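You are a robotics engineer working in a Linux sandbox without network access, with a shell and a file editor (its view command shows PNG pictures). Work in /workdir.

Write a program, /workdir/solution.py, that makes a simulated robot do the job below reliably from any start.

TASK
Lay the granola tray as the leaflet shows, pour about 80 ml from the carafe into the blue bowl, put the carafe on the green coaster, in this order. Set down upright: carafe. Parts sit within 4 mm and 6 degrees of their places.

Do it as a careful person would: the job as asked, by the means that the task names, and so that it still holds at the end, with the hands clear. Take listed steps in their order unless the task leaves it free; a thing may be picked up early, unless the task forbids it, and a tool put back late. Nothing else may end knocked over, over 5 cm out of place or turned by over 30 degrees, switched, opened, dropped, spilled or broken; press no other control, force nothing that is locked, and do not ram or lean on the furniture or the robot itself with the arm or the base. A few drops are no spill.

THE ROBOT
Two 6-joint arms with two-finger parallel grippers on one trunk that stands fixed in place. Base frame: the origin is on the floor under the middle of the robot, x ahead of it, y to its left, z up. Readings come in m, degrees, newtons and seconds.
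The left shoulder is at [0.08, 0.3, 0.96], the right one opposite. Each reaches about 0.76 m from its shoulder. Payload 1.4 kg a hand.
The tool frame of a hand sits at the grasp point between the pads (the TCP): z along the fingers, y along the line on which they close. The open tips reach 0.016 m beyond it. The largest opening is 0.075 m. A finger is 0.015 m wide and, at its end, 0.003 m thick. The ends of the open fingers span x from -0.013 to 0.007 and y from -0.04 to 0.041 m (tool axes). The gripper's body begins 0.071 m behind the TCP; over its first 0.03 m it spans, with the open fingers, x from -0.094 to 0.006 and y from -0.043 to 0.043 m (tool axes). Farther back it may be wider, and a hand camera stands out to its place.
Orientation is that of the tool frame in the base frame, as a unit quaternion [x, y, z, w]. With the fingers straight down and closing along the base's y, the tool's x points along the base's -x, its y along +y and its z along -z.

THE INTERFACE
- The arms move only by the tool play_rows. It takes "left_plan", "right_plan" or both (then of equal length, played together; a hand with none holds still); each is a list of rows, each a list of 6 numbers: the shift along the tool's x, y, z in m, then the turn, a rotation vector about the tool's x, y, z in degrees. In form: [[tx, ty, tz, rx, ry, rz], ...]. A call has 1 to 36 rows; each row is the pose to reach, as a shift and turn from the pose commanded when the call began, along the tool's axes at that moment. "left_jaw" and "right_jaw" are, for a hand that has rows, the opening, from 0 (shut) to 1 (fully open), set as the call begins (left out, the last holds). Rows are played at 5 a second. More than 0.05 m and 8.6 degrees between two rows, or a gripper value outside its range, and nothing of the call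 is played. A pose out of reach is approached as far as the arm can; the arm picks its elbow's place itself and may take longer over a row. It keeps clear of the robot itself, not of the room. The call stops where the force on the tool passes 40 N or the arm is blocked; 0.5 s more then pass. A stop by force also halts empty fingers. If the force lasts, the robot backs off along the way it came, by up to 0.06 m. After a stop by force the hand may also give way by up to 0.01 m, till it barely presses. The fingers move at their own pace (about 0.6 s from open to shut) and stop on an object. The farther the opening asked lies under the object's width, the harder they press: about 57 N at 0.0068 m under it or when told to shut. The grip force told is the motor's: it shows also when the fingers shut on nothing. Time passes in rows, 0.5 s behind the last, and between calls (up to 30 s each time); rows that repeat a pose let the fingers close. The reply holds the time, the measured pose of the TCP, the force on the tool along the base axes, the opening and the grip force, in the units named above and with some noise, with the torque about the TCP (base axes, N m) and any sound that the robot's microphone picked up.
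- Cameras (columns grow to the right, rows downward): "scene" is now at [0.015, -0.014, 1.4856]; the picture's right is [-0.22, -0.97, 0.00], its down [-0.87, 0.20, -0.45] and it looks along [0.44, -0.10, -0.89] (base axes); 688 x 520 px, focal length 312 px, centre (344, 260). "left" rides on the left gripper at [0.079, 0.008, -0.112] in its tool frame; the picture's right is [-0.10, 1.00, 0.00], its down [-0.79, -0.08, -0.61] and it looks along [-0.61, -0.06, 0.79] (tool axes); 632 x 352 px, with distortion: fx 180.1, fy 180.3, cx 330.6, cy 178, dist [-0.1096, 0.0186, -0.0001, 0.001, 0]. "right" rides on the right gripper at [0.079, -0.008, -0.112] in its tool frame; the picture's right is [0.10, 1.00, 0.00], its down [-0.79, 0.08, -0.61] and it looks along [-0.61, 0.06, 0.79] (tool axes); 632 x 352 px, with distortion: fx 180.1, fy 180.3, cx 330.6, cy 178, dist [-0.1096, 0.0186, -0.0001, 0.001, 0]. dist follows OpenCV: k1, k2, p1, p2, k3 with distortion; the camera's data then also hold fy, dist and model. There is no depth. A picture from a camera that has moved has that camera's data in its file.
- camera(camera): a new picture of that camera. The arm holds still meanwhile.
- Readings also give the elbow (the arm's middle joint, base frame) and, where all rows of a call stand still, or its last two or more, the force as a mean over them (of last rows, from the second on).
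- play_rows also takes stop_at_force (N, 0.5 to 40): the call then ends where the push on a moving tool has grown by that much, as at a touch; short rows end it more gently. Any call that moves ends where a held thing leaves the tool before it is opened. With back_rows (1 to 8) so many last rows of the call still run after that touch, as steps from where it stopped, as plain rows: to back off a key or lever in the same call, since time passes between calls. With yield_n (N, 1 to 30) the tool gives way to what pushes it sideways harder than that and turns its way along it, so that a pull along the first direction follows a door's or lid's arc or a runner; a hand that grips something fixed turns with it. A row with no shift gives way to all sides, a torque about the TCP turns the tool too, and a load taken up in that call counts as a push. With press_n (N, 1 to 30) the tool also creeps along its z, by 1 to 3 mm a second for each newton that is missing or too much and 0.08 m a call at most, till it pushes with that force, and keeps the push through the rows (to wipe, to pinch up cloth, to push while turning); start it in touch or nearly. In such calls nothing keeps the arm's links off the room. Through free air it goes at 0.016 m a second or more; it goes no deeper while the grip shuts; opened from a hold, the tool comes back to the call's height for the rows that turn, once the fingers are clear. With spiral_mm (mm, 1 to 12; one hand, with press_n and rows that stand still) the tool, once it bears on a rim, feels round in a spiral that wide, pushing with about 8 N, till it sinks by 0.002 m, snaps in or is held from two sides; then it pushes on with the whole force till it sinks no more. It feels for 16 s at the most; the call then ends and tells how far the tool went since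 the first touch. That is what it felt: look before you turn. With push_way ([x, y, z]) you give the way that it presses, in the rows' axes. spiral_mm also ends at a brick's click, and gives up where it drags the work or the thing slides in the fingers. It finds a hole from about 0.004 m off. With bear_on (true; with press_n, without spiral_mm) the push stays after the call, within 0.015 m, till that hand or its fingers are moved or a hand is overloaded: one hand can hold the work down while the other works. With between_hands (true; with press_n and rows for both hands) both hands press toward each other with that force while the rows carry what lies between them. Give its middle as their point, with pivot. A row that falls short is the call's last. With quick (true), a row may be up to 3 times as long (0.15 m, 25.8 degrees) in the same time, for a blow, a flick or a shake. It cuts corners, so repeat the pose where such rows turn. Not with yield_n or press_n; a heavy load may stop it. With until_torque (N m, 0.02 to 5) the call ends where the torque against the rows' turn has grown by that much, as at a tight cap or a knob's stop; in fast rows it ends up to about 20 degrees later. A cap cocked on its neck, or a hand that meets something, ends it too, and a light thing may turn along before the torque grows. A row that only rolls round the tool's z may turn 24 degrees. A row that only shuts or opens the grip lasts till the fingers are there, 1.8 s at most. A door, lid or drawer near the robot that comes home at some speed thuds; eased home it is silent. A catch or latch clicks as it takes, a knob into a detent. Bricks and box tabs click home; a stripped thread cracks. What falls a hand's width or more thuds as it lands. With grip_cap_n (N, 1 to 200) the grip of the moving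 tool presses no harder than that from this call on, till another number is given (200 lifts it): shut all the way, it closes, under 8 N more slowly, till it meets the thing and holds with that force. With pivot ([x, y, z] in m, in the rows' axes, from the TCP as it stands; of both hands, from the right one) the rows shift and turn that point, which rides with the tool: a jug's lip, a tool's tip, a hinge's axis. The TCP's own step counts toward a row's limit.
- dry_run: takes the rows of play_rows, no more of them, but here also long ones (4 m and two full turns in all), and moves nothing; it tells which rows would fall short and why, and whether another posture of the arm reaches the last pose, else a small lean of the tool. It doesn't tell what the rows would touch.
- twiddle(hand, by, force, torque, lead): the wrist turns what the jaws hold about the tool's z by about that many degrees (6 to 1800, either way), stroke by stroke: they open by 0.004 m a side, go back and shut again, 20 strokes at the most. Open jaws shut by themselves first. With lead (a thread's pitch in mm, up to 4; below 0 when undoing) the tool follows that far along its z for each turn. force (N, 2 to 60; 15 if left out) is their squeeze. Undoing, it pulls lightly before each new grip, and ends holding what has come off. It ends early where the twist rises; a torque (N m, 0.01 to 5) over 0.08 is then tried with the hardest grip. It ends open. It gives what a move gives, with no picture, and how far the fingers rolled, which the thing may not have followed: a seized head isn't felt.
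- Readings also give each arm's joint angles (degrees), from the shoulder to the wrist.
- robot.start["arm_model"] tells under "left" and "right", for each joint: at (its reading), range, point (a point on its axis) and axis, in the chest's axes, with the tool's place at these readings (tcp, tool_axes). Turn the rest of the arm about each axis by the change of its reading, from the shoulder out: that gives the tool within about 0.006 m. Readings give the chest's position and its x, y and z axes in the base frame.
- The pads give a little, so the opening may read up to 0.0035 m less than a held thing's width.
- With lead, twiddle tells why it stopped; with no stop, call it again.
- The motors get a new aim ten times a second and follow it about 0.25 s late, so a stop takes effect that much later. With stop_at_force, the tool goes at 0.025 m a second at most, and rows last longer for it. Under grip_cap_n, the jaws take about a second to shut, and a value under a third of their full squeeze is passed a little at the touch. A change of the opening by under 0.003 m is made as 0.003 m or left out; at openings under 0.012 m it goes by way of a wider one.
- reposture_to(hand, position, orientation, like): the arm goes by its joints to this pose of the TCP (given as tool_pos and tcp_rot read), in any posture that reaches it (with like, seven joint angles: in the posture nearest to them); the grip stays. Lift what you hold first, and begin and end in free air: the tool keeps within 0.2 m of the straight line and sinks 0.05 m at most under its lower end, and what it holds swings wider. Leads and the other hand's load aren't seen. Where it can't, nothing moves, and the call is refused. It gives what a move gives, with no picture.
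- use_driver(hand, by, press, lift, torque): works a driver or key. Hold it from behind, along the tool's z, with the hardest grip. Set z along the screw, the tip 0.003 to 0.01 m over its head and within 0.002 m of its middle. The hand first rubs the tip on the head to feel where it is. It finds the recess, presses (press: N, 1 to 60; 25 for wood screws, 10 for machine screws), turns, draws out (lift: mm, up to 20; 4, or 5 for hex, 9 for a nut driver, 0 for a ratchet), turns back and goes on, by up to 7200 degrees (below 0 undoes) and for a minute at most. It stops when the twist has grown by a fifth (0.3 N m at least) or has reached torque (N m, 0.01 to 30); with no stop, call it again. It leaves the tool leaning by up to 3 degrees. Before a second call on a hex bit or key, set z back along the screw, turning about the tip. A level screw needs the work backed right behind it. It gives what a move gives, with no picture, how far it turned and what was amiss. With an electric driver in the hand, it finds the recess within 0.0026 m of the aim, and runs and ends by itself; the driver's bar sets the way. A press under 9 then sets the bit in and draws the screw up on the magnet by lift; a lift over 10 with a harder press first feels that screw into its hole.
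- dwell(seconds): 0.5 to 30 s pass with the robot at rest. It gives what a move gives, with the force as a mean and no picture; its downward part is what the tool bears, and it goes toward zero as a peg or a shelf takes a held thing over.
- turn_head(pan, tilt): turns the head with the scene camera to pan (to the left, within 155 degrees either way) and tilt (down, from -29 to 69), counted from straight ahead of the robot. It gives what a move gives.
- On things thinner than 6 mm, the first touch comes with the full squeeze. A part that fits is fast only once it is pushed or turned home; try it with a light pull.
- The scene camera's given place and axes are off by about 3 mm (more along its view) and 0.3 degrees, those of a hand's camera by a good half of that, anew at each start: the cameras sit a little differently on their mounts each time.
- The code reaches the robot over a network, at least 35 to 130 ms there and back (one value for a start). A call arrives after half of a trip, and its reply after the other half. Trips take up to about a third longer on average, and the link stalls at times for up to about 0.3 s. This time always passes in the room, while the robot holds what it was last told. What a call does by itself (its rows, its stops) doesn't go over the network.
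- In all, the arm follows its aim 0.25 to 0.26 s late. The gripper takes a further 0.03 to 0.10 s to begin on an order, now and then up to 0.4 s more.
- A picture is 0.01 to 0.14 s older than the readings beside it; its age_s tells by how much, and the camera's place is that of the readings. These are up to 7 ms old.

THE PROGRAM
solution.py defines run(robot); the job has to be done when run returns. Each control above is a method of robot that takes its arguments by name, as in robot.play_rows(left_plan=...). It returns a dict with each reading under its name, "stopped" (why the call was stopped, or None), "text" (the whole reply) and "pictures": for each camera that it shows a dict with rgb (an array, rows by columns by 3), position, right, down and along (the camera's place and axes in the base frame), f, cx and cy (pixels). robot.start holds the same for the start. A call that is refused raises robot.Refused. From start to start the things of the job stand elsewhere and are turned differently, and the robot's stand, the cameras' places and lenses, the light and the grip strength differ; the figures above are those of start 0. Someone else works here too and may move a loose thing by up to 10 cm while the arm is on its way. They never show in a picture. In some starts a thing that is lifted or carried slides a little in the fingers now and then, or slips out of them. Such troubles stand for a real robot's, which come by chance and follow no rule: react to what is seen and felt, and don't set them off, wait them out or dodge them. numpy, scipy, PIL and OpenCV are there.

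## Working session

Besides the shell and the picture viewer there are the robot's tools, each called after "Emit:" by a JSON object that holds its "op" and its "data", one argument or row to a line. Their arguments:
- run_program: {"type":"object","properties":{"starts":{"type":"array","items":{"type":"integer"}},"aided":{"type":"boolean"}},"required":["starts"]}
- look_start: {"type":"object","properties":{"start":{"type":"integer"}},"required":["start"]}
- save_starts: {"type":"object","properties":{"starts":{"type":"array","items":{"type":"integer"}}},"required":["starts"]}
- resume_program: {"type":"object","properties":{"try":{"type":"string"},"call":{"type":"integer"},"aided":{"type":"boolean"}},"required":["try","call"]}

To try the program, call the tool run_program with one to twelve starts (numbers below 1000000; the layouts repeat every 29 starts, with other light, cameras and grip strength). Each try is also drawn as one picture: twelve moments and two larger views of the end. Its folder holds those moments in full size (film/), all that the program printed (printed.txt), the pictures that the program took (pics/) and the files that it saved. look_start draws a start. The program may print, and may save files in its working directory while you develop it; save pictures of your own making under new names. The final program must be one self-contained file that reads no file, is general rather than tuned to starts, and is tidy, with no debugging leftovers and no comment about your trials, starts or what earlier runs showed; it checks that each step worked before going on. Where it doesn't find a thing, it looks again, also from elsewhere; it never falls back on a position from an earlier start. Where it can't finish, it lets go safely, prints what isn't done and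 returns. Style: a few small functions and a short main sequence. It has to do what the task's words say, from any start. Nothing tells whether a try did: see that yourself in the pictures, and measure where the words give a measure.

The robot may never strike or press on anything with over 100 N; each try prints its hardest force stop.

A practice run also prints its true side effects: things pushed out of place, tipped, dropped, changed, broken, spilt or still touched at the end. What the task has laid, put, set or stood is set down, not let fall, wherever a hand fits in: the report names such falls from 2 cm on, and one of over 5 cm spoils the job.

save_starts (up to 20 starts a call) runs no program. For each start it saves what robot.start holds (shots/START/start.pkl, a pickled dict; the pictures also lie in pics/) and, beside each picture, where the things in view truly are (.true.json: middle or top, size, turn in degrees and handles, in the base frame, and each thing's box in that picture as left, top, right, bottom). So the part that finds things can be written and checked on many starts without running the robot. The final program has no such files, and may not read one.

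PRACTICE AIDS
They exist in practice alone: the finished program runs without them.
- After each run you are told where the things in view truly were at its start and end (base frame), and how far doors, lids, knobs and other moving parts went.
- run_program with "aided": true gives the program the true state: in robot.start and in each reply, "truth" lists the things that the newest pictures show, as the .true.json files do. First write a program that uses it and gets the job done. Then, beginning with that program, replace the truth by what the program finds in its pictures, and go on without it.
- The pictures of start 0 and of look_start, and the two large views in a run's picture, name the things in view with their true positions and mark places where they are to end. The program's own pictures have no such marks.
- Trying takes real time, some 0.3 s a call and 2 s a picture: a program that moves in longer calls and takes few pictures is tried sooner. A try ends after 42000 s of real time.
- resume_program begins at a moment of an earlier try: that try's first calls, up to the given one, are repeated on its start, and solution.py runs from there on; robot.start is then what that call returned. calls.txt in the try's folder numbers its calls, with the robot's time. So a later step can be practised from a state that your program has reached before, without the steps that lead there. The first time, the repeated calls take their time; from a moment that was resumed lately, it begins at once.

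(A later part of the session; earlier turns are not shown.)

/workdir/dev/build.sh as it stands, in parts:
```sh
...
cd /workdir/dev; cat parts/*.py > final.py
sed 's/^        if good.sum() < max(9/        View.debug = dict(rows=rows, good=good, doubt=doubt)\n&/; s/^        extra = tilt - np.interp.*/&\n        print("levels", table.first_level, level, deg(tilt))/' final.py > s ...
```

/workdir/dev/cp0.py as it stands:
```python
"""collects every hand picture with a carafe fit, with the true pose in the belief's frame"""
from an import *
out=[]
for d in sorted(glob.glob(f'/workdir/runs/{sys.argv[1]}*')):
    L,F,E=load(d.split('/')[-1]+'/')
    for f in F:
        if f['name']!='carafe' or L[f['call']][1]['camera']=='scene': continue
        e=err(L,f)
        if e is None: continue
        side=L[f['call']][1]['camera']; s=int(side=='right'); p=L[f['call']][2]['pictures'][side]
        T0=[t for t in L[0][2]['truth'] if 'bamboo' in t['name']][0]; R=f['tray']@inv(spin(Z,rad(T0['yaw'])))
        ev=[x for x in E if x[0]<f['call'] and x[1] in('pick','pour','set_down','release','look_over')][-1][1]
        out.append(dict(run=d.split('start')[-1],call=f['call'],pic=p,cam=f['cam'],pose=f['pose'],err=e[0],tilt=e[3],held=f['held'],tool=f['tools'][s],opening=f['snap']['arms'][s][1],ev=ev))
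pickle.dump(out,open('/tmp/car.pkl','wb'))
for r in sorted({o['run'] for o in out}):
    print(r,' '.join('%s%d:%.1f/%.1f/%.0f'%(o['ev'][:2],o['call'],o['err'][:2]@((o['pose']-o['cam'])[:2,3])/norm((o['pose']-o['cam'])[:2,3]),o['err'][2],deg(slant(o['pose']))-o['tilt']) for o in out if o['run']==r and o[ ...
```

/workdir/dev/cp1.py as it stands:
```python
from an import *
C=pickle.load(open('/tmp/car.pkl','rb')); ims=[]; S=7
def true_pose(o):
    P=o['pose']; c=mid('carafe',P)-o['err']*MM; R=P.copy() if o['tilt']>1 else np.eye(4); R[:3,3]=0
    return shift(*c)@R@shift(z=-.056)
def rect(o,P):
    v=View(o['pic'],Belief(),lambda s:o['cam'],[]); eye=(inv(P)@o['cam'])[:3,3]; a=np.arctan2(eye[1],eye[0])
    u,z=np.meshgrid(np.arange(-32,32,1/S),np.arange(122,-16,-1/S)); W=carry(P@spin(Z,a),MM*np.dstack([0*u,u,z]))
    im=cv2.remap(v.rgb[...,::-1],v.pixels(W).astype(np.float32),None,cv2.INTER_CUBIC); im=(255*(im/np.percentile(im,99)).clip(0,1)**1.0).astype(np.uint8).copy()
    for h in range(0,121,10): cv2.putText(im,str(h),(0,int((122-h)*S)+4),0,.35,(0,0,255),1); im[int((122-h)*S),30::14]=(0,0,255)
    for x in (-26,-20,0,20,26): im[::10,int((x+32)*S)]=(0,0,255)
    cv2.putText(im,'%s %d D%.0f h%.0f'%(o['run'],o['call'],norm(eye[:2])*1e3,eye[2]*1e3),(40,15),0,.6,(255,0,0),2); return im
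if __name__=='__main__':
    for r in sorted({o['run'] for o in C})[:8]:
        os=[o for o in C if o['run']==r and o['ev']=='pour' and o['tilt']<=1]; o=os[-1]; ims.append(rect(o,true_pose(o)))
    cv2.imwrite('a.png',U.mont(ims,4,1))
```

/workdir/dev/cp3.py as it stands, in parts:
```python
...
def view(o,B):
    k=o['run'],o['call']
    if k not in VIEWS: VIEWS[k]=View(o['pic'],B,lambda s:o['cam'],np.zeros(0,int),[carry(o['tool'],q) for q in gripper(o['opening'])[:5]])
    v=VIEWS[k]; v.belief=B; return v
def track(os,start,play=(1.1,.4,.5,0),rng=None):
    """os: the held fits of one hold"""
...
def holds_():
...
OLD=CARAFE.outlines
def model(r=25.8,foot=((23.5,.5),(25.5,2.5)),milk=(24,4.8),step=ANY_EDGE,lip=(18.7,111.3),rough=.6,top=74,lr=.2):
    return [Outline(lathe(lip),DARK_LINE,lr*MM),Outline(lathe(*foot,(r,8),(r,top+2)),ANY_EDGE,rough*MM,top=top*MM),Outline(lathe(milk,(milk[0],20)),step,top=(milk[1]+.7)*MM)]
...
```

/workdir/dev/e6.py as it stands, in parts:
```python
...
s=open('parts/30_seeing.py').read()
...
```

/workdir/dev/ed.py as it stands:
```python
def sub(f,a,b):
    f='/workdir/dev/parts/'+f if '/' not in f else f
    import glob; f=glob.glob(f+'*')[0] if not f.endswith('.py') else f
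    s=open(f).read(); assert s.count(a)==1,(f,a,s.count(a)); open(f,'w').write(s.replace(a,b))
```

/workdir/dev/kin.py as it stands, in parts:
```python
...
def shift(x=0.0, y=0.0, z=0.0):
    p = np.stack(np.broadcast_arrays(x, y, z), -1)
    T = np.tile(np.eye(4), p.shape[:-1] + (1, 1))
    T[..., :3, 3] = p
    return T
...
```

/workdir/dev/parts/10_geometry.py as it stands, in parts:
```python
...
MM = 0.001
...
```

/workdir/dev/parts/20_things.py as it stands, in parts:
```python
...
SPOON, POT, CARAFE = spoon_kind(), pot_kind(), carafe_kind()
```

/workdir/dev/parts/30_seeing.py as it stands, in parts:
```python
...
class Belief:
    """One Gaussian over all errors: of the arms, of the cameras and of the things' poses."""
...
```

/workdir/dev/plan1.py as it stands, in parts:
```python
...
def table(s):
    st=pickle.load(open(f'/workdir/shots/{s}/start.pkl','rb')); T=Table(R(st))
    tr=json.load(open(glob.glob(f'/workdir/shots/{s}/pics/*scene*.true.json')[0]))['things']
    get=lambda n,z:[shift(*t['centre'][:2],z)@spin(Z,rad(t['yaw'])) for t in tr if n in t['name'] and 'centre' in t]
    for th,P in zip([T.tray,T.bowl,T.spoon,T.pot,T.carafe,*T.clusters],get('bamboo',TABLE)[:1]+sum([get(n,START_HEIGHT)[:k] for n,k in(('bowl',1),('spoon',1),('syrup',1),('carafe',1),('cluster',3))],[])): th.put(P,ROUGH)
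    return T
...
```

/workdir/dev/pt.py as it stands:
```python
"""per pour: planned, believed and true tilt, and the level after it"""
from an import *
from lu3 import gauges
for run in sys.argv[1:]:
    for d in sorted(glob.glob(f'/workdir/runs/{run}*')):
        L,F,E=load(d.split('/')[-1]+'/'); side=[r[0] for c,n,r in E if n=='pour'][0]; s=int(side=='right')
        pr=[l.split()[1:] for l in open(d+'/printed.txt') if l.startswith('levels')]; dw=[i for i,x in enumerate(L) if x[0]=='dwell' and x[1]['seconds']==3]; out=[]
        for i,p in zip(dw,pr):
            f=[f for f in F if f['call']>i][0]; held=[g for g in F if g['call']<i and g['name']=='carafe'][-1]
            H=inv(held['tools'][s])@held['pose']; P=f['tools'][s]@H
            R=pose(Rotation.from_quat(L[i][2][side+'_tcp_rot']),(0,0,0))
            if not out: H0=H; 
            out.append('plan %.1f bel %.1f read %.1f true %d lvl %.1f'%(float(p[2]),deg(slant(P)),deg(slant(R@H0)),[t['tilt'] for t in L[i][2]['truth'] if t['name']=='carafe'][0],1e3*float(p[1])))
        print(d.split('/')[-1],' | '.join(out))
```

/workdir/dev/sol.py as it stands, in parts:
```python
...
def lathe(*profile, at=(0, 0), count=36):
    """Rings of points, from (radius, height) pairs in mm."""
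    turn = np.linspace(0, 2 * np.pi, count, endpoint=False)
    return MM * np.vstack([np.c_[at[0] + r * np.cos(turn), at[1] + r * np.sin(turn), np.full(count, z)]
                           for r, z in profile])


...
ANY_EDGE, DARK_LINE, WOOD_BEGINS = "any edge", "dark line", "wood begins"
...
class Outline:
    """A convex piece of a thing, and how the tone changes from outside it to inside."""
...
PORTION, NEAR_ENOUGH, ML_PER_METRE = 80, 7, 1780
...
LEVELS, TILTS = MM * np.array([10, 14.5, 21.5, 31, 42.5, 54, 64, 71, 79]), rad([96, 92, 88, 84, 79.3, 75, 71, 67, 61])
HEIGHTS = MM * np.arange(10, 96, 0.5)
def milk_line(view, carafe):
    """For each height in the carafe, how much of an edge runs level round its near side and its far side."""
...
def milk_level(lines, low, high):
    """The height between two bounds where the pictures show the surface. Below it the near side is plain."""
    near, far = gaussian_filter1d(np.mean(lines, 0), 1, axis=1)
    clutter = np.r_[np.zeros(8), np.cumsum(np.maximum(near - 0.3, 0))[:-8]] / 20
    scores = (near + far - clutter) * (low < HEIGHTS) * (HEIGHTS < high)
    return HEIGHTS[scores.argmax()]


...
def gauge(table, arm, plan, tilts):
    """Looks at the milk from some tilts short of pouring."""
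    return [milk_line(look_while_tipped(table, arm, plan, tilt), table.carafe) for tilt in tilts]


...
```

```bash
cd /workdir/dev; cat > t3.py <<'E'
from cp3 import *
class P_:
    def __init__(s,P): s.P=P
    def pose(s): return s.P
def scores(lines):
    near, far = gaussian_filter1d(np.mean(lines, 0), 1, axis=1)
    clutter = np.r_[np.zeros(8), np.cumsum(np.maximum(near - 0.3, 0))[:-8]] / 20
    return near+far-clutter
def peaks(s):
    i=s.argmax(); t=np.where(np.abs(HEIGHTS-HEIGHTS[i])>4*MM,s,-9); j=t.argmax(); return '%.1f(%.2f; %.0f %.2f)'%(HEIGHTS[i]*1e3,s[i],HEIGHTS[j]*1e3,s[j])
for name,m in (('old',OLD),('new',model())):
    CARAFE.outlines=m; print(name)
    for h in holds_():
        r=track(h,shift(z=1.2*MM)@true_pose(h[0])); out=[]
        for x in r:
            if x['o']['ev'] in('pour','pick') and x['o']['tilt']<20:
                out.append('t%d %s'%(x['o']['tilt'],peaks(scores([milk_line(view(x['o'],Belief()),P_(x['P']))]))))
        print(h[0]['run'],' '.join(out))
E
python t3.py
```

```text
old
105 t0 68.5(1.80; 77 0.63) t1 68.5(1.84; 80 1.30) t10 33.5(1.56; 44 0.96) t1 33.5(1.88; 28 1.03) t10 23.5(1.74; 36 0.88) t0 23.0(1.74; 30 1.17)
111 t0 82.0(1.93; 17 0.80)
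111 t1 81.0(1.86; 70 0.83) t0 77.0(1.98; 73 0.73) t8 52.0(1.66; 46 1.05) t2 51.5(1.91; 62 0.54) t8 26.5(1.75; 38 0.97) t2 26.5(1.52; 20 1.05)
112 t0 86.0(1.93; 82 0.98) t1 87.0(1.95; 10 0.78) t10 60.5(1.58; 54 0.86) t1 61.5(1.64; 10 0.75) t9 41.5(1.24; 46 0.95) t1 41.0(1.75; 37 1.05)
113 t1 77.0(1.95; 62 0.51) t1 78.0(1.75; 82 0.69) t10 51.5(1.11; 57 1.00) t0 52.0(1.42; 82 0.69) t9 34.0(1.47; 42 1.09) t0 34.0(1.28; 82 0.65)
114 t1 70.0(1.82; 18 0.66) t0 70.5(1.65; 82 0.56) t9 44.0(1.29; 52 0.98) t1 46.0(1.49; 80 0.64) t9 26.0(1.61; 39 1.37) t1 31.0(1.19; 26 1.08)
116 t1 74.0(1.60; 80 0.68) t1 74.5(1.90; 10 0.51) t9 49.0(1.09; 54 0.85) t1 49.5(1.60; 61 0.61) t9 29.0(0.96; 10 0.86) t1 30.0(1.29; 34 0.86)
118 t1 79.5(1.86; 76 0.53) t2 80.5(1.94; 10 0.58) t10 52.0(1.60; 44 0.87) t0 53.0(1.56; 96 0.50) t10 37.5(1.51; 12 0.88) t0 36.5(1.76; 31 1.04)
118 t1 33.5(1.78; 27 1.08)
34 t1 71.0(1.21; 76 0.67) t1 71.0(1.59; 40 0.65) t10 42.5(1.28; 47 1.18) t1 42.5(1.67; 50 0.98) t10 34.0(1.10; 24 1.08) t0 26.0(1.48; 22 1.13)
37 t1 76.0(1.85; 80 0.54) t2 77.0(1.96; 10 0.74) t10 46.5(1.56; 12 0.89) t1 47.5(1.75; 10 0.71) t10 34.5(1.29; 12 0.86) t0 33.0(1.73; 28 1.02)
39 t1 74.0(1.52; 78 1.02) t1 77.5(1.92; 82 1.07) t10 57.5(1.18; 45 0.97) t1 47.5(1.91; 54 0.98) t10 10.0(1.05; 56 1.03) t0 33.0(1.73; 48 1.22)
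40 t1 72.5(1.35; 76 0.89) t2 72.0(1.46; 48 0.64) t10 45.0(1.45; 36 1.13) t1 46.5(1.70; 96 0.67) t10 30.5(1.42; 40 0.99) t1 29.5(1.51; 24 1.08)
40 t1 35.5(1.36; 32 1.31)
41 t0 79.0(1.92; 73 0.77) t3 80.0(1.97; 62 0.59) t11 48.5(1.57; 12 0.78) t2 49.0(1.66; 10 0.61) t11 34.0(1.27; 46 0.96) t1 33.5(1.73; 26 1.00)
new
105 t0 69.0(1.81; 77 0.61) t1 68.5(1.85; 80 1.28) t10 33.5(1.50; 44 0.98) t1 33.5(1.85; 28 1.04) t10 24.0(1.62; 10 1.02) t0 23.5(1.70; 29 1.18)
111 t0 82.0(1.93; 18 0.82)
111 t1 81.0(1.86; 70 0.84) t0 77.5(1.98; 74 0.73) t8 52.5(1.67; 46 1.06) t2 52.0(1.91; 62 0.53) t8 27.0(1.71; 38 0.99) t2 27.0(1.51; 20 1.05)
112 t0 82.0(1.94; 78 0.92) t1 82.5(1.99; 78 0.50) t10 55.5(1.71; 50 1.01) t1 56.5(1.66; 51 0.31) t9 37.0(1.32; 41 1.18) t1 36.5(1.73; 32 1.08)
113 t1 76.5(1.94; 62 0.52) t1 77.0(1.72; 81 0.65) t10 51.0(1.08; 56 0.94) t0 51.5(1.41; 10 0.70) t9 33.5(1.42; 41 1.03) t0 34.0(1.29; 26 0.64)
114 t1 69.5(1.82; 18 0.66) t0 70.0(1.62; 82 0.55) t9 43.5(1.30; 52 0.96) t1 45.5(1.45; 82 0.62) t9 26.0(1.57; 38 1.36) t1 30.5(1.16; 26 1.07)
116 t1 71.0(1.59; 78 0.66) t1 71.0(1.91; 81 0.40) t9 45.0(1.19; 50 0.95) t1 45.5(1.61; 57 0.63) t9 25.0(1.06; 37 0.82) t1 25.5(1.29; 30 0.89)
118 t1 77.0(1.87; 72 0.53) t2 77.0(1.98; 70 0.49) t10 48.5(1.69; 40 0.98) t0 49.5(1.57; 75 0.53) t10 33.5(1.65; 38 0.90) t0 32.5(1.73; 27 1.05)
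118 t1 33.0(1.77; 27 1.08)
34 t1 71.0(1.21; 76 0.67) t1 71.5(1.61; 41 0.64) t10 42.5(1.32; 47 1.16) t1 42.5(1.70; 50 0.86) t10 34.5(1.11; 26 1.08) t0 26.5(1.47; 22 1.09)
37 t1 73.0(1.84; 77 0.57) t2 73.5(1.99; 60 0.63) t10 42.5(1.68; 34 1.00) t1 43.5(1.76; 40 0.64) t10 30.5(1.43; 38 0.94) t0 29.5(1.73; 24 1.05)
39 t1 74.0(1.52; 78 1.02) t1 76.0(1.91; 80 1.06) t10 56.0(1.23; 44 1.08) t1 46.0(1.92; 52 0.96) t10 53.5(1.14; 30 1.12) t0 29.5(1.72; 44 1.22)
40 t1 72.5(1.35; 76 0.89) t2 73.0(1.71; 46 0.58) t10 44.0(1.55; 35 1.13) t1 45.5(1.77; 96 0.88) t10 29.0(1.58; 38 1.11) t1 27.5(1.58; 22 1.07)
40 t1 32.0(1.36; 28 1.24)
41 t0 75.5(1.92; 70 0.77) t3 75.5(1.98; 58 0.62) t11 44.0(1.63; 34 0.89) t2 44.5(1.65; 40 0.45) t11 29.5(1.38; 10 1.09) t1 29.0(1.69; 22 1.03)
```

```bash
cd /workdir/dev; python - <<'E'
from ed import sub
sub('20','''    outlines = [Outline(lathe((18.7, 111.3)), DARK_LINE),
                Outline(lathe((24.6, 4.3), (27, 8), (26.3, 55), (26, 74)), ANY_EDGE, 0.6 * MM, top=72 * MM),
                Outline(lathe((24, 4.3), (24, 20)), (0.3, 0, 0), top=5 * MM)]
''','''    lip, milk = lathe((18.7, 111.3)), lathe((24, 4.8), (24, 20))
    glass = lathe((23.5, 0.5), (25.5, 2.5), (25.9, 8), (25.9, 76))
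    outlines = [Outline(lip, DARK_LINE), Outline(glass, ANY_EDGE, 0.6 * MM, top=74 * MM),
                Outline(milk, ANY_EDGE, top=5.5 * MM)]
''')
sub('80','''def milk_level(lines, low, high):
    """The height between two bounds where the pictures show the surface. Below it the near side is plain."""
    near, far = gaussian_filter1d(np.mean(lines, 0), 1, axis=1)
    clutter = np.r_[np.zeros(8), np.cumsum(np.maximum(near - 0.3, 0))[:-8]] / 20
    scores = (near + far - clutter) * (low < HEIGHTS) * (HEIGHTS < high)
    return HEIGHTS[scores.argmax()]
''','''def milk_level(lines, expected, doubt):
    """The height where the pictures show the surface, rather near the expected one. Below it the near side is plain."""
    near, far = gaussian_filter1d(np.mean(lines, 0), 1, axis=1)
    clutter = np.r_[np.zeros(8), np.cumsum(np.maximum(near - 0.3, 0))[:-8]] / 20
    return HEIGHTS[np.argmax(near + far - clutter - 0.6 * np.tanh(0.5 * ((HEIGHTS - expected) / doubt)**2))]
''')
sub('80','''    level = milk_level(lines + gauge(table, arm, plan, [2]), 0 if table.first_level else 45 * MM, 1)
''','''    expected = (table.first_level or 75 * MM) - table.poured / ML_PER_METRE
    level = milk_level(lines + gauge(table, arm, plan, [2]), expected, 30 * MM)
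''')
sub('80','''    for short in (13 * MM, 0, 0, 0):
''','''    for short, doubt in [(13 * MM, 10 * MM)] + [(0, 7 * MM)] * 4:
''')
sub('80','''        level = milk_level(gauge(table, arm, plan, [10, 0]), 0, level + 3 * MM)
        extra = tilt - np.interp(level, LEVELS, TILTS)
''','''        level = milk_level(gauge(table, arm, plan, [10, 0]), goal + short, doubt)
        extra = min(tilt - np.interp(level, LEVELS, TILTS), extra + rad(1.8))
''')
E
grep -n "extra = " parts/80_pour.py; sed -i 's/\^        extra = tilt - np.interp/^        extra = min(tilt - np.interp/' build.sh; cat build.sh; ./build.sh; grep -n 'print("levels' sol.py; awk 'length>120' final.py
```

```text
53:    carafe, extra = table.carafe, 0
72:        extra = min(tilt - np.interp(level, LEVELS, TILTS), extra + rad(1.8))
#!/bin/bash
cd /workdir/dev; cat parts/*.py > final.py
sed 's/^        if good.sum() < max(9/        View.debug = dict(rows=rows, good=good, doubt=doubt)\n&/; s/^        extra = min(tilt - np.interp.*/&\n        print("levels", table.first_level, level, deg(tilt))/' final.py > sol.py
1301:        print("levels", table.first_level, level, deg(tilt))
```

```bash
cd /workdir; cp dev/short.txt solution.py
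```

```text
(no output)
```

Emit:
{"op": "run_program", "data": {
  "starts": [114,116,112,111,105,113,34,39,40,17,20,22],
  "aided": true
}}

```text
start 114: the program ran to its end; ended at 221 s after 119 calls; force stops 0; side effects: none; picture: runs/039_start114/film.png
truly, at the start (base frame, m): blue bowl middle [0.507, 0.373, 0.768], turned -80.0 degrees; breakfast spoon middle [0.481, -0.273, 0.754], turned 100.0 degrees; syrup pot middle [0.38, -0.361, 0.766], turned 10.0 degrees; large granola cluster middle [0.355, 0.463, 0.755], turned -80.0 degrees; large granola cluster middle [0.347, 0.391, 0.755], turned -30.0 degrees; large granola cluster middle [0.379, 0.326, 0.755], turned 20.0 degrees; bamboo granola tray middle [0.412, 0.063, 0.75], turned -85.0 degrees; carafe middle [0.34, -0.221, 0.8], turned 10.0 degrees; green coaster top [0.339, 0.157, 0.752], turned 95.0 degrees; breakfast fittings tray middle [0.408, -0.286, 0.745], turned 10.0 degrees; breakfast parts tray middle [0.441, 0.407, 0.745], turned -80.0 degrees; granola bar middle [0.61, -0.67, 0.748], turned -87.0 degrees
truly, at the end (base frame, m): blue bowl middle [0.425, 0.07, 0.772], turned -122.0 degrees; breakfast spoon middle [0.481, -0.273, 0.754], turned 100.0 degrees; syrup pot middle [0.38, -0.361, 0.766], turned 10.0 degrees; large granola cluster middle [0.347, 0.391, 0.755], turned -30.0 degrees; large granola cluster middle [0.379, 0.326, 0.755], turned 20.0 degrees; bamboo granola tray middle [0.412, 0.063, 0.75], turned -85.0 degrees; carafe middle [0.339, 0.154, 0.808], turned 23.0 degrees; breakfast parts tray middle [0.441, 0.407, 0.745], turned -80.0 degrees; breakfast leaflet middle [0.744, 0.008, 0.873], turned -84.0 degrees
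levels 0.068 0.038 81.93356130923303
levels 0.068 0.0245 88.13919728485845
77 ml poured

start 116: the program ran to its end; ended at 350 s after 200 calls; force stops 0; side effects: none; picture: runs/039_start116/film.png
truly, at the start (base frame, m): blue bowl middle [0.607, 0.191, 0.768], turned -94.0 degrees; breakfast spoon middle [0.5, -0.549, 0.754], turned -19.0 degrees; syrup pot middle [0.472, -0.417, 0.766], turned -109.0 degrees; large granola cluster middle [0.48, 0.314, 0.755], turned -94.0 degrees; large granola cluster middle [0.456, 0.246, 0.755], turned -44.0 degrees; large granola cluster middle [0.471, 0.175, 0.755], turned 6.0 degrees; bamboo granola tray middle [0.506, -0.115, 0.75], turned -104.0 degrees; carafe middle [0.614, -0.451, 0.8], turned -109.0 degrees; green coaster top [0.467, -0.002, 0.752], turned 76.0 degrees; breakfast parts tray middle [0.55, 0.24, 0.745], turned -94.0 degrees; breakfast fittings tray middle [0.525, -0.478, 0.745], turned -109.0 degrees
truly, at the end (base frame, m): blue bowl middle [0.518, -0.111, 0.772], turned -115.0 degrees; breakfast spoon middle [0.5, -0.549, 0.754], turned -19.0 degrees; syrup pot middle [0.472, -0.417, 0.766], turned -109.0 degrees; large granola cluster middle [0.456, 0.246, 0.755], turned -44.0 degrees; large granola cluster middle [0.471, 0.175, 0.755], turned 6.0 degrees; bamboo granola tray middle [0.506, -0.115, 0.75], turned -104.0 degrees; carafe middle [0.467, -0.005, 0.808], turned 10.0 degrees; green coaster top [0.467, -0.002, 0.752], turned 76.0 degrees; breakfast parts tray middle [0.55, 0.24, 0.745], turned -94.0 degrees; breakfast leaflet middle [0.844, -0.116, 0.873], turned -90.0 degrees
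levels 0.069 0.0375 81.52486565705912
levels 0.069 0.03 87.10510117501865
levels 0.069 0.025500000000000002 88.90510117501864
77 ml poured
the carafe is not where it was; looking again

start 112: the program ran to its end; ended at 223 s after 124 calls; force stops 0; side effects: none; picture: runs/039_start112/film.png
truly, at the start (base frame, m): blue bowl middle [0.509, 0.162, 0.768], turned -88.0 degrees; breakfast spoon middle [0.452, -0.602, 0.754], turned -28.0 degrees; syrup pot middle [0.445, -0.467, 0.766], turned -118.0 degrees; large granola cluster middle [0.37, 0.272, 0.755], turned -88.0 degrees; large granola cluster middle [0.353, 0.201, 0.755], turned -38.0 degrees; large granola cluster middle [0.376, 0.133, 0.755], turned 12.0 degrees; bamboo granola tray middle [0.437, -0.139, 0.75], turned -105.0 degrees; carafe middle [0.58, -0.523, 0.8], turned -118.0 degrees; green coaster top [0.4, -0.025, 0.752], turned 75.0 degrees; breakfast parts tray middle [0.448, 0.205, 0.745], turned -88.0 degrees; breakfast fittings tray middle [0.488, -0.536, 0.745], turned -118.0 degrees; breakfast leaflet middle [0.743, -0.099, 0.873], turned -91.0 degrees
truly, at the end (base frame, m): blue bowl middle [0.45, -0.135, 0.772], turned -82.0 degrees; breakfast spoon middle [0.452, -0.602, 0.754], turned -28.0 degrees; syrup pot middle [0.445, -0.467, 0.766], turned -118.0 degrees; large granola cluster middle [0.37, 0.272, 0.755], turned -88.0 degrees; large granola cluster middle [0.353, 0.201, 0.755], turned -38.0 degrees; large granola cluster middle [0.376, 0.133, 0.755], turned 12.0 degrees; bamboo granola tray middle [0.437, -0.139, 0.75], turned -105.0 degrees; carafe middle [0.401, -0.022, 0.808], turned -5.0 degrees; green coaster top [0.4, -0.025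, 0.752], turned 75.0 degrees; breakfast parts tray middle [0.448, 0.205, 0.745], turned -88.0 degrees; breakfast leaflet middle [0.743, -0.099, 0.873], turned -91.0 degrees
levels 0.08 0.047 77.22247191011238
levels 0.08 0.036000000000000004 81.94733756717149
78 ml poured

start 111: the program ran to its end; ended at 209 s after 118 calls; force stops 0; side effects: none; picture: runs/039_start111/film.png
truly, at the start (base frame, m): blue bowl middle [0.55, 0.312, 0.768], turned -98.0 degrees; breakfast spoon middle [0.479, -0.417, 0.754], turned 5.0 degrees; syrup pot middle [0.4, -0.308, 0.766], turned -85.0 degrees; large granola cluster middle [0.431, 0.443, 0.755], turned -98.0 degrees; large granola cluster middle [0.403, 0.377, 0.755], turned -48.0 degrees; large granola cluster middle [0.413, 0.305, 0.755], turned 2.0 degrees; bamboo granola tray middle [0.46, 0.036, 0.75], turned -84.0 degrees; carafe middle [0.543, -0.281, 0.8], turned -85.0 degrees; green coaster top [0.385, 0.128, 0.752], turned 96.0 degrees; breakfast fittings tray middle [0.473, -0.342, 0.745], turned -85.0 degrees; breakfast parts tray middle [0.496, 0.365, 0.745], turned -98.0 degrees
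truly, at the end (base frame, m): blue bowl middle [0.472, 0.044, 0.772], turned -144.0 degrees; breakfast spoon middle [0.479, -0.417, 0.754], turned 5.0 degrees; large granola cluster middle [0.431, 0.443, 0.755], turned -98.0 degrees; large granola cluster middle [0.403, 0.377, 0.755], turned -48.0 degrees; large granola cluster middle [0.413, 0.305, 0.755], turned 2.0 degrees; bamboo granola tray middle [0.46, 0.036, 0.75], turned -84.0 degrees; carafe middle [0.384, 0.131, 0.808], turned -40.0 degrees; green coaster top [0.385, 0.128, 0.752], turned 96.0 degrees; breakfast parts tray middle [0.496, 0.365, 0.745], turned -98.0 degrees; breakfast leaflet middle [0.792, -0.036, 0.873], turned -93.0 degrees
levels 0.079 0.045 77.59638495359061
levels 0.079 0.034 81.98212017586712
80 ml poured

start 105: the program ran to its end; ended at 290 s after 166 calls; force stops 0; side effects: none; picture: runs/039_start105/film.png
truly, at the start (base frame, m): blue bowl middle [0.447, 0.301, 0.768], turned -93.0 degrees; breakfast spoon middle [0.548, -0.352, 0.754], turned 90.0 degrees; syrup pot middle [0.433, -0.423, 0.766], turned 0.0 degrees; large granola cluster middle [0.319, 0.423, 0.755], turned -93.0 degrees; large granola cluster middle [0.295, 0.355, 0.755], turned -43.0 degrees; large granola cluster middle [0.311, 0.284, 0.755], turned 7.0 degrees; bamboo granola tray middle [0.373, -0.019, 0.75], turned 90.0 degrees; carafe middle [0.418, -0.278, 0.8], turned 0.0 degrees; green coaster top [0.437, -0.119, 0.752], turned -90.0 degrees; breakfast parts tray middle [0.39, 0.35, 0.745], turned -93.0 degrees; breakfast fittings tray middle [0.473, -0.352, 0.745], turned 0.0 degrees; breakfast leaflet middle [0.676, 0.083, 0.873], turned -91.0 degrees
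truly, at the end (base frame, m): blue bowl middle [0.359, -0.026, 0.772], turned -131.0 degrees; breakfast spoon middle [0.548, -0.352, 0.754], turned 90.0 degrees; syrup pot middle [0.433, -0.423, 0.766], turned 0.0 degrees; large granola cluster middle [0.319, 0.423, 0.755], turned -93.0 degrees; large granola cluster middle [0.295, 0.355, 0.755], turned -43.0 degrees; large granola cluster middle [0.311, 0.284, 0.755], turned 7.0 degrees; bamboo granola tray middle [0.373, -0.019, 0.75], turned 90.0 degrees; carafe middle [0.438, -0.116, 0.808], turned 9.0 degrees; breakfast fittings tray middle [0.473, -0.352, 0.745], turned 0.0 degrees; breakfast leaflet middle [0.676, 0.083, 0.873], turned -91.0 degrees; breakfast parts tray middle [0.39, 0.35, 0.745], turned -93.0 degrees
levels 0.068 0.034 81.93356130923303
levels 0.068 0.026000000000000002 86.50441467616281
75 ml poured

start 113: the program ran to its end; ended at 208 s after 112 calls; force stops 0; side effects: none; picture: runs/039_start113/film.png
truly, at the start (base frame, m): blue bowl middle [0.509, 0.345, 0.768], turned -81.0 degrees; breakfast spoon middle [0.496, -0.361, 0.754], turned 81.0 degrees; syrup pot middle [0.371, -0.412, 0.766], turned -9.0 degrees; large granola cluster middle [0.359, 0.438, 0.755], turned -81.0 degrees; large granola cluster middle [0.35, 0.366, 0.755], turned -31.0 degrees; large granola cluster middle [0.38, 0.301, 0.755], turned 19.0 degrees; bamboo granola tray middle [0.433, 0.027, 0.75], turned -73.0 degrees; carafe middle [0.379, -0.267, 0.8], turned -9.0 degrees; green coaster top [0.342, 0.104, 0.752], turned 107.0 degrees; breakfast fittings tray middle [0.422, -0.349, 0.745], turned -9.0 degrees; breakfast parts tray middle [0.443, 0.381, 0.745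], turned -81.0 degrees; breakfast leaflet middle [0.733, -0.011, 0.873], turned -83.0 degrees
truly, at the end (base frame, m): blue bowl middle [0.444, 0.037, 0.772], turned -111.0 degrees; breakfast spoon middle [0.496, -0.361, 0.754], turned 81.0 degrees; syrup pot middle [0.371, -0.412, 0.766], turned -9.0 degrees; large granola cluster middle [0.38, 0.301, 0.755], turned 19.0 degrees; bamboo granola tray middle [0.433, 0.027, 0.75], turned -73.0 degrees; carafe middle [0.342, 0.101, 0.808], turned -33.0 degrees; breakfast parts tray middle [0.443, 0.381, 0.745], turned -81.0 degrees; breakfast leaflet middle [0.733, -0.011, 0.873], turned -83.0 degrees; breakfast fittings tray middle [0.422, -0.349, 0.745], turned -9.0 degrees
levels 0.073 0.0415 79.89008304836346
levels 0.073 0.0285 85.42089064870285
79 ml poured

start 34: the program ran to its end; ended at 218 s after 123 calls; force stops 0; side effects: none; picture: runs/039_start34/film.png
truly, at the start (base frame, m): blue bowl middle [0.561, 0.203, 0.768], turned -86.0 degrees; breakfast spoon middle [0.471, -0.589, 0.754], turned 3.0 degrees; syrup pot middle [0.395, -0.478, 0.766], turned -87.0 degrees; large granola cluster middle [0.419, 0.309, 0.755], turned -86.0 degrees; large granola cluster middle [0.404, 0.238, 0.755], turned -36.0 degrees; large granola cluster middle [0.428, 0.17, 0.755], turned 14.0 degrees; bamboo granola tray middle [0.535, -0.087, 0.75], turned -93.0 degrees; carafe middle [0.539, -0.455, 0.8], turned -87.0 degrees; green coaster top [0.475, 0.016, 0.752], turned 87.0 degrees; breakfast parts tray middle [0.498, 0.244, 0.745], turned -86.0 degrees; breakfast fittings tray middle [0.467, -0.514, 0.745], turned -87.0 degrees
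truly, at the end (base frame, m): blue bowl middle [0.548, -0.079, 0.772], turned -77.0 degrees; breakfast spoon middle [0.471, -0.589, 0.754], turned 3.0 degrees; syrup pot middle [0.395, -0.478, 0.766], turned -87.0 degrees; large granola cluster middle [0.419, 0.309, 0.755], turned -86.0 degrees; large granola cluster middle [0.404, 0.238, 0.755], turned -36.0 degrees; large granola cluster middle [0.428, 0.17, 0.755], turned 14.0 degrees; bamboo granola tray middle [0.535, -0.087, 0.75], turned -93.0 degrees; carafe middle [0.478, 0.014, 0.808], turned 10.0 degrees; green coaster top [0.475, 0.016, 0.752], turned 87.0 degrees; breakfast parts tray middle [0.498, 0.244, 0.745], turned -86.0 degrees; breakfast leaflet middle [0.776, 0.003, 0.873], turned -91.0 degrees
levels 0.07100000000000001 0.0395 80.70747435271129
levels 0.07100000000000001 0.027 86.26299591186074
78 ml poured

start 39: the program ran to its end; ended at 222 s after 122 calls; force stops 0; side effects: none; picture: runs/039_start39/film.png
truly, at the start (base frame, m): blue bowl middle [0.502, 0.279, 0.768], turned -90.0 degrees; breakfast spoon middle [0.388, -0.433, 0.754], turned -81.0 degrees; syrup pot middle [0.49, -0.345, 0.766], turned -171.0 degrees; large granola cluster middle [0.366, 0.393, 0.755], turned -90.0 degrees; large granola cluster middle [0.347, 0.323, 0.755], turned -40.0 degrees; large granola cluster middle [0.368, 0.253, 0.755], turned 10.0 degrees; bamboo granola tray middle [0.487, -0.023, 0.75], turned -86.0 degrees; carafe middle [0.528, -0.486, 0.8], turned -171.0 degrees; green coaster top [0.415, 0.072, 0.752], turned 94.0 degrees; breakfast parts tray middle [0.442, 0.324, 0.745], turned -90.0 degrees; breakfast fittings tray middle [0.462, -0.421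, 0.745], turned -171.0 degrees; breakfast leaflet middle [0.739, 0.029, 0.873], turned -92.0 degrees
truly, at the end (base frame, m): blue bowl middle [0.499, -0.013, 0.772], turned -81.0 degrees; breakfast spoon middle [0.388, -0.433, 0.754], turned -81.0 degrees; large granola cluster middle [0.366, 0.393, 0.755], turned -90.0 degrees; large granola cluster middle [0.347, 0.323, 0.755], turned -40.0 degrees; large granola cluster middle [0.368, 0.253, 0.755], turned 10.0 degrees; bamboo granola tray middle [0.487, -0.023, 0.75], turned -86.0 degrees; carafe middle [0.416, 0.075, 0.808], turned -39.0 degrees; green coaster top [0.415, 0.072, 0.752], turned 94.0 degrees; breakfast parts tray middle [0.442, 0.324, 0.745], turned -90.0 degrees; breakfast leaflet middle [0.739, 0.029, 0.873], turned -92.0 degrees
levels 0.074 0.042 79.48138739618955
levels 0.074 0.03 84.79549019103696
78 ml poured

start 40: the program ran to its end; ended at 217 s after 116 calls; force stops 0; side effects: none; picture: runs/039_start40/film.png
truly, at the start (base frame, m): blue bowl middle [0.55, 0.213, 0.768], turned -88.0 degrees; breakfast spoon middle [0.597, -0.369, 0.754], turned 177.0 degrees; syrup pot middle [0.661, -0.487, 0.766], turned 87.0 degrees; large granola cluster middle [0.412, 0.324, 0.755], turned -88.0 degrees; large granola cluster middle [0.394, 0.254, 0.755], turned -38.0 degrees; large granola cluster middle [0.416, 0.185, 0.755], turned 12.0 degrees; bamboo granola tray middle [0.531, -0.102, 0.75], turned -87.0 degrees; carafe middle [0.516, -0.495, 0.8], turned 87.0 degrees; green coaster top [0.461, -0.006, 0.752], turned 93.0 degrees; breakfast parts tray middle [0.489, 0.257, 0.745], turned -88.0 degrees; breakfast fittings tray middle [0.593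, -0.444, 0.745], turned 87.0 degrees
truly, at the end (base frame, m): blue bowl middle [0.542, -0.094, 0.772], turned -76.0 degrees; breakfast spoon middle [0.597, -0.369, 0.754], turned 177.0 degrees; syrup pot middle [0.661, -0.487, 0.766], turned 87.0 degrees; large granola cluster middle [0.412, 0.324, 0.755], turned -88.0 degrees; large granola cluster middle [0.394, 0.254, 0.755], turned -38.0 degrees; large granola cluster middle [0.416, 0.185, 0.755], turned 12.0 degrees; bamboo granola tray middle [0.531, -0.102, 0.75], turned -87.0 degrees; carafe middle [0.461, -0.003, 0.808], turned -140.0 degrees; green coaster top [0.461, -0.006, 0.752], turned 93.0 degrees; breakfast parts tray middle [0.489, 0.257, 0.745], turned -88.0 degrees; breakfast leaflet middle [0.783, -0.033, 0.873], turned -88.0 degrees
levels 0.073 0.0395 79.89008304836346
levels 0.073 0.0275 84.60349934435503
81 ml poured

start 17: the program ran to its end; ended at 236 s after 131 calls; force stops 0; side effects: none; picture: runs/039_start17/film.png
truly, at the start (base frame, m): blue bowl middle [0.545, 0.247, 0.768], turned -90.0 degrees; breakfast spoon middle [0.461, -0.428, 0.754], turned -4.0 degrees; syrup pot middle [0.399, -0.308, 0.766], turned -94.0 degrees; large granola cluster middle [0.411, 0.363, 0.755], turned -90.0 degrees; large granola cluster middle [0.391, 0.293, 0.755], turned -40.0 degrees; large granola cluster middle [0.411, 0.224, 0.755], turned 10.0 degrees; bamboo granola tray middle [0.535, -0.03, 0.75], turned -85.0 degrees; carafe middle [0.545, -0.303, 0.8], turned -94.0 degrees; green coaster top [0.461, 0.064, 0.752], turned 95.0 degrees; breakfast fittings tray middle [0.467, -0.353, 0.745], turned -94.0 degrees; breakfast parts tray middle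 [0.486, 0.293, 0.745], turned -90.0 degrees
truly, at the end (base frame, m): blue bowl middle [0.546, -0.021, 0.772], turned -71.0 degrees; breakfast spoon middle [0.461, -0.428, 0.754], turned -4.0 degrees; syrup pot middle [0.399, -0.308, 0.766], turned -94.0 degrees; large granola cluster middle [0.411, 0.363, 0.755], turned -90.0 degrees; large granola cluster middle [0.391, 0.293, 0.755], turned -40.0 degrees; large granola cluster middle [0.411, 0.224, 0.755], turned 10.0 degrees; bamboo granola tray middle [0.535, -0.03, 0.75], turned -85.0 degrees; carafe middle [0.461, 0.066, 0.808], turned -7.0 degrees; green coaster top [0.461, 0.064, 0.752], turned 95.0 degrees; breakfast parts tray middle [0.486, 0.293, 0.745], turned -90.0 degrees; breakfast leaflet middle [0.783, -0.039, 0.873], turned -92.0 degrees; breakfast fittings tray middle [0.467, -0.353, 0.745], turned -94.0 degrees
levels 0.073 0.0415 79.89008304836346
levels 0.073 0.0335 85.42089064870285
levels 0.073 0.0275 87.22089064870286
81 ml poured

start 20: the program ran to its end; ended at 221 s after 123 calls; force stops 0; side effects: none; picture: runs/039_start20/film.png
truly, at the start (base frame, m): blue bowl middle [0.514, 0.136, 0.768], turned -90.0 degrees; breakfast spoon middle [0.444, -0.524, 0.754], turned 0.0 degrees; syrup pot middle [0.373, -0.41, 0.766], turned -90.0 degrees; large granola cluster middle [0.378, 0.25, 0.755], turned -90.0 degrees; large granola cluster middle [0.359, 0.18, 0.755], turned -40.0 degrees; large granola cluster middle [0.38, 0.11, 0.755], turned 10.0 degrees; bamboo granola tray middle [0.417, -0.132, 0.75], turned -81.0 degrees; carafe middle [0.518, -0.394, 0.8], turned -90.0 degrees; green coaster top [0.338, -0.043, 0.752], turned 99.0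 degrees; breakfast parts tray middle [0.453, 0.181, 0.745], turned -90.0 degrees; breakfast fittings tray middle [0.443, -0.449, 0.745], turned -90.0 degrees; breakfast leaflet middle [0.742, -0.129, 0.873], turned -96.0 degrees
truly, at the end (base frame, m): blue bowl middle [0.427, -0.124, 0.772], turned -99.0 degrees; breakfast spoon middle [0.444, -0.524, 0.754], turned 0.0 degrees; syrup pot middle [0.373, -0.41, 0.766], turned -90.0 degrees; large granola cluster middle [0.378, 0.25, 0.755], turned -90.0 degrees; large granola cluster middle [0.359, 0.18, 0.755], turned -40.0 degrees; large granola cluster middle [0.38, 0.11, 0.755], turned 10.0 degrees; bamboo granola tray middle [0.417, -0.132, 0.75], turned -81.0 degrees; carafe middle [0.338, -0.04, 0.808], turned -30.0 degrees; green coaster top [0.338, -0.043, 0.752], turned 99.0 degrees; breakfast parts tray middle [0.453, 0.181, 0.745], turned -90.0 degrees; breakfast leaflet middle [0.742, -0.129, 0.873], turned -96.0 degrees; breakfast fittings tray middle [0.443, -0.449, 0.745], turned -90.0 degrees
levels 0.0735 0.0385 79.6857352222765
levels 0.0735 0.0305 83.77992955030469
77 ml poured

start 22: the program ran to its end; ended at 121 s after 83 calls; force stops 0; side effects: breakfast bottle is still touched; picture: runs/039_start22/film.png
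truly, at the start (base frame, m): blue bowl middle [0.445, 0.347, 0.768], turned -93.0 degrees; breakfast spoon middle [0.456, -0.395, 0.754], turned 30.0 degrees; syrup pot middle [0.338, -0.33, 0.766], turned -61.0 degrees; large granola cluster middle [0.317, 0.47, 0.755], turned -93.0 degrees; large granola cluster middle [0.294, 0.401, 0.755], turned -43.0 degrees; large granola cluster middle [0.31, 0.331, 0.755], turned 7.0 degrees; bamboo granola tray middle [0.377, 0.078, 0.75], turned -15.0 degrees; carafe middle [0.457, -0.245, 0.8], turned -61.0 degrees; green coaster top [0.263, 0.042, 0.752], turned 165.0 degrees; breakfast fittings tray middle [0.419, -0.33, 0.745], turned -61.0 degrees; breakfast parts tray middle [0.388, 0.396, 0.745], turned -93.0 degrees; breakfast leaflet middle [0.68, 0.127, 0.873], turned -91.0 degrees; granola bar middle [0.56, -0.67, 0.748], turned -87.0 degrees
truly, at the end (base frame, m): blue bowl middle [0.374, 0.091, 0.772], turned -134.0 degrees; breakfast spoon middle [0.456, -0.395, 0.754], turned 30.0 degrees; syrup pot middle [0.338, -0.33, 0.766], turned -61.0 degrees; large granola cluster middle [0.317, 0.47, 0.755], turned -93.0 degrees; large granola cluster middle [0.294, 0.401, 0.755], turned -43.0 degrees; large granola cluster middle [0.31, 0.331, 0.755], turned 7.0 degrees; bamboo granola tray middle [0.377, 0.078, 0.75], turned -15.0 degrees; carafe middle [0.457, -0.246, 0.8], turned -60.0 degrees; green coaster top [0.263, 0.042, 0.752], turned 165.0 degrees; breakfast fittings tray middle [0.419, -0.33, 0.745], turned -61.0 degrees; breakfast leaflet middle [0.68, 0.127, 0.873], turned -91.0 degrees; granola bar middle [0.56, -0.67, 0.748], turned -87.0 degrees
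a move was refused: row 1 steps farther than a row can; nothing moved; looking again
a move was refused: row 1 steps farther than a row can; nothing moved; looking again
a move was refused: row 1 steps farther than a row can; nothing moved; looking again
a move was refused: row 1 steps farther than a row can; nothing moved; looking again
a move was refused: row 1 steps farther than a row can; nothing moved; looking again
a move was refused: row 1 steps farther than a row can; nothing moved; looking again
a move was refused: row 1 steps farther than a row can; nothing moved; looking again
a move was refused: row 1 steps farther than a row can; nothing moved; looking again
a move was refused: row 1 steps farther than a row can; nothing moved; looking again
EXC Trouble('it did not work with the carafe') [('main', 8), ('pour_milk', 1347), ('persist', 1214)]
```

```bash
cd /workdir; cp dev/final.py solution.py; cd dev; tail -30 /workdir/runs/039_start22/calls.txt | cut -c1-200; python an.py 039_start22 carafe | tail -12 | cut -c1-1500; cp /tmp/car.pkl /tmp/car38.pkl; python cp0.py 039; python pt.py 039_start1 039_start3 039_start40 039_start20
```

```text
36 68.3 s camera
37 70.2 s play_rows
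38 70.2 s camera
39 71.5 s play_rows
40 72.7 s play_rows
41 74.2 s play_rows
42 74.3 s camera
43 75.6 s play_rows
44 76.8 s play_rows
45 79.1 s play_rows
46 81.1 s play_rows
47 84.8 s play_rows
48 84.8 s camera
49 88.8 s play_rows
50 88.8 s camera
51 95.9 s play_rows
52 96.9 s turn_head
53 97.0 s camera
54 102.3 s play_rows
55 110.1 s play_rows
56 110.9 s play_rows
57 111.0 s camera
58 112.2 s play_rows
59 114.0 s play_rows
60 114.1 s camera
61 115.3 s play_rows
62 117.2 s play_rows
63 117.2 s camera
64 119.2 s play_rows
65 119.3 s camera
== let_go ['carafe'] 
== TROUBLE let_go a move was refused: row 1 steps farther than a row can; nothing moved 
== let_go ['carafe'] 
== TROUBLE let_go a move was refused: row 1 steps farther than a row can; nothing moved 
== let_go ['carafe'] 
== TROUBLE let_go a move was refused: row 1 steps farther than a row can; nothing moved 
== let_go ['carafe'] 
== TROUBLE let_go a move was refused: row 1 steps farther than a row can; nothing moved 
== let_go ['carafe'] 
== TROUBLE let_go a move was refused: row 1 steps farther than a row can; nothing moved 
== let_go ['carafe'] 
== TROUBLE let_go a move was refused: row 1 steps farther than a row can; nothing moved
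105 pi74:-0.4/2.1/0 po78:-0.5/1.9/1 po80:-2.9/0.6/-0 po85:0.1/-0.6/1 po87:0.8/-0.2/1 po89:-0.6/0.4/1 po94:-1.9/-0.4/1 po96:1.2/0.1/1 se98:1.0/0.6/-1 se100:0.5/0.6/-2 se105:-0.5/0.0/-1 se109:0.0/-0.2/-2 pi140:1.3/1.8/-0 se142:-0.7/1.1/-0 se144:-0.6/-0.7/-1 se149:-1.4/0.4/-1 se156:-1.3/0.4/-1
111 pi72:-4.2/0.5/-1 po76:-0.1/2.4/-0 po78:-2.9/3.6/-0 po85:-0.5/0.9/0 po87:-2.2/1.1/-0 po89:-1.8/1.9/-0 po94:-0.3/0.6/0 po96:-1.1/0.9/1 se98:3.2/2.6/-1 se100:-0.9/2.1/-1 se104:0.6/2.6/-1 se108:0.1/2.5/-1
112 pi78:-3.2/1.8/-1 po83:-1.2/-0.2/1 po85:-1.7/3.1/1 po90:-2.0/0.9/0 po92:-2.8/0.6/0 po94:-0.8/2.8/1 po99:-1.9/1.0/1 po101:-2.6/0.5/0 se103:-0.6/1.9/1 se105:-3.1/0.1/-1 se108:-1.8/0.4/1 se112:-2.5/0.9/0
113 pi68:1.6/3.4/0 po72:-1.2/0.7/1 po74:-1.8/1.9/1 po79:-2.0/0.3/2 po81:-1.1/1.1/1 po83:-1.2/1.6/1 po88:-1.3/-0.2/1 po90:-0.9/-0.2/-0 se92:-0.9/-0.8/-0 se94:-0.6/-0.3/-0 se97:-0.5/0.2/0 se103:-0.6/-0.7/-0
114 pi74:6.4/1.5/1 po78:3.3/-2.1/1 po80:-0.3/0.7/2 po85:1.4/0.0/2 po87:1.8/-0.1/0 po89:2.6/0.3/2 po94:-0.2/-0.1/2 po96:0.5/-0.2/0 se98:0.0/-1.1/-0 se100:-0.5/-0.3/-0 se104:-1.4/-0.6/-1 se110:-0.5/-0.8/-1
116 pi84:-4.2/0.8/-0 po88:-5.5/1.5/0 po90:-2.3/2.2/0 po95:-8.8/3.6/3 po97:-9.5/0.7/-3 po99:-4.0/5.1/3 po104:-8.5/1.5/2 po106:-8.4/-0.7/-2 po108:-3.0/3.8/2 po113:-7.5/1.0/1 po115:-5.6/-0.1/-0 se118:-4.7/-1.7/-1 se120:-5.1/-1.8/-0 se124:-5.6/-1.7/-1 se127:-5.3/-1.8/-1 pi173:-2.1/-0.4/-0 se175:-0.2/0.2/-0 se177:-1.9/0.1/-1 se184:-1.9/-0.2/-1 se190:-1.5/-0.3/-1
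17 pi75:-0.7/-0.4/0 po80:-2.9/2.4/1 po82:-1.8/0.8/1 po87:-0.7/0.7/3 po89:-0.8/0.2/-2 po91:1.3/-0.4/3 po98:0.7/-0.9/3 po100:0.6/-0.4/-2 po102:-0.1/-1.6/3 po107:0.8/-1.0/4 po109:1.1/-0.8/-2 se111:3.6/-0.0/-3 se113:1.2/-2.0/-3 se116:1.3/-1.3/-3 se123:1.0/-1.3/-2
20 pi78:-1.0/2.9/0 po82:-0.0/3.7/-0 po84:-2.7/3.0/-0 po89:-5.1/0.9/-0 po91:-3.6/1.5/-0 po93:-0.8/1.8/-0 po98:-3.3/0.6/-0 po100:-2.9/0.8/1 se102:-0.6/0.4/-1 se104:-2.9/0.4/-0 se110:-2.4/0.1/-1 se114:-1.5/0.2/0
22 
34 pi77:-3.8/0.5/0 po82:-1.3/2.4/-0 po84:0.4/0.8/1 po89:-0.5/0.7/1 po91:-0.1/-0.4/1 po93:0.1/-0.1/1 po98:-0.0/-0.5/1 po100:-0.5/-0.3/-0 se102:1.1/0.1/-1 se104:0.4/-1.4/-1 se109:1.1/-1.2/-0 se113:1.4/-1.1/-1
39 pi77:-0.1/1.1/1 po82:-2.8/4.4/0 po84:-3.2/0.9/1 po89:-3.0/0.5/1 po91:-2.1/-0.4/-0 po93:-1.4/1.1/1 po98:-3.0/0.5/1 po100:-3.3/-0.2/-0 se103:-0.1/-1.4/-1 se105:-2.1/0.4/-1 se110:-3.0/0.9/-1 se114:-2.8/0.5/-1
40 pi75:-2.6/0.0/-0 po79:-1.2/2.9/-1 po81:-3.5/2.7/-0 po86:-2.3/3.3/0 po88:-2.8/0.7/-0 po90:-3.3/2.4/0 po95:-2.1/1.7/0 po97:-3.1/0.2/-0 se100:0.6/-0.2/1 se102:-1.9/0.1/-0 se105:-1.7/0.3/0 se109:-2.7/0.8/0
039_start105 plan 81.9 bel 82.3 read 80.1 true 82 lvl 34.0 | plan 86.5 bel 86.1 read 83.3 true 85 lvl 26.0
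039_start111 plan 77.6 bel 77.2 read 74.5 true 77 lvl 45.0 | plan 82.0 bel 81.2 read 78.6 true 81 lvl 34.0
039_start112 plan 77.2 bel 76.9 read 76.0 true 76 lvl 47.0 | plan 81.9 bel 81.2 read 80.2 true 81 lvl 36.0
039_start113 plan 79.9 bel 79.9 read 79.2 true 79 lvl 41.5 | plan 85.4 bel 84.9 read 84.0 true 83 lvl 28.5
039_start114 plan 81.9 bel 81.8 read 83.2 true 80 lvl 38.0 | plan 88.1 bel 87.5 read 88.9 true 86 lvl 24.5
039_start116 plan 81.5 bel 81.4 read 82.6 true 80 lvl 37.5 | plan 87.1 bel 86.5 read 89.0 true 84 lvl 30.0 | plan 88.9 bel 88.2 read 91.7 true 86 lvl 25.5
039_start17 plan 79.9 bel 79.7 read 80.7 true 79 lvl 41.5 | plan 85.4 bel 84.8 read 85.9 true 82 lvl 33.5 | plan 87.2 bel 86.6 read 88.0 true 84 lvl 27.5
039_start34 plan 80.7 bel 80.4 read 80.7 true 80 lvl 39.5 | plan 86.3 bel 85.5 read 85.5 true 85 lvl 27.0
039_start39 plan 79.5 bel 79.2 read 79.7 true 78 lvl 42.0 | plan 84.8 bel 84.1 read 84.5 true 83 lvl 30.0
039_start40 plan 79.9 bel 79.6 read 79.2 true 79 lvl 39.5 | plan 84.6 bel 84.1 read 83.6 true 84 lvl 27.5
039_start20 plan 79.7 bel 79.3 read 74.8 true 79 lvl 38.5 | plan 83.8 bel 83.1 read 78.1 true 83 lvl 30.5
```

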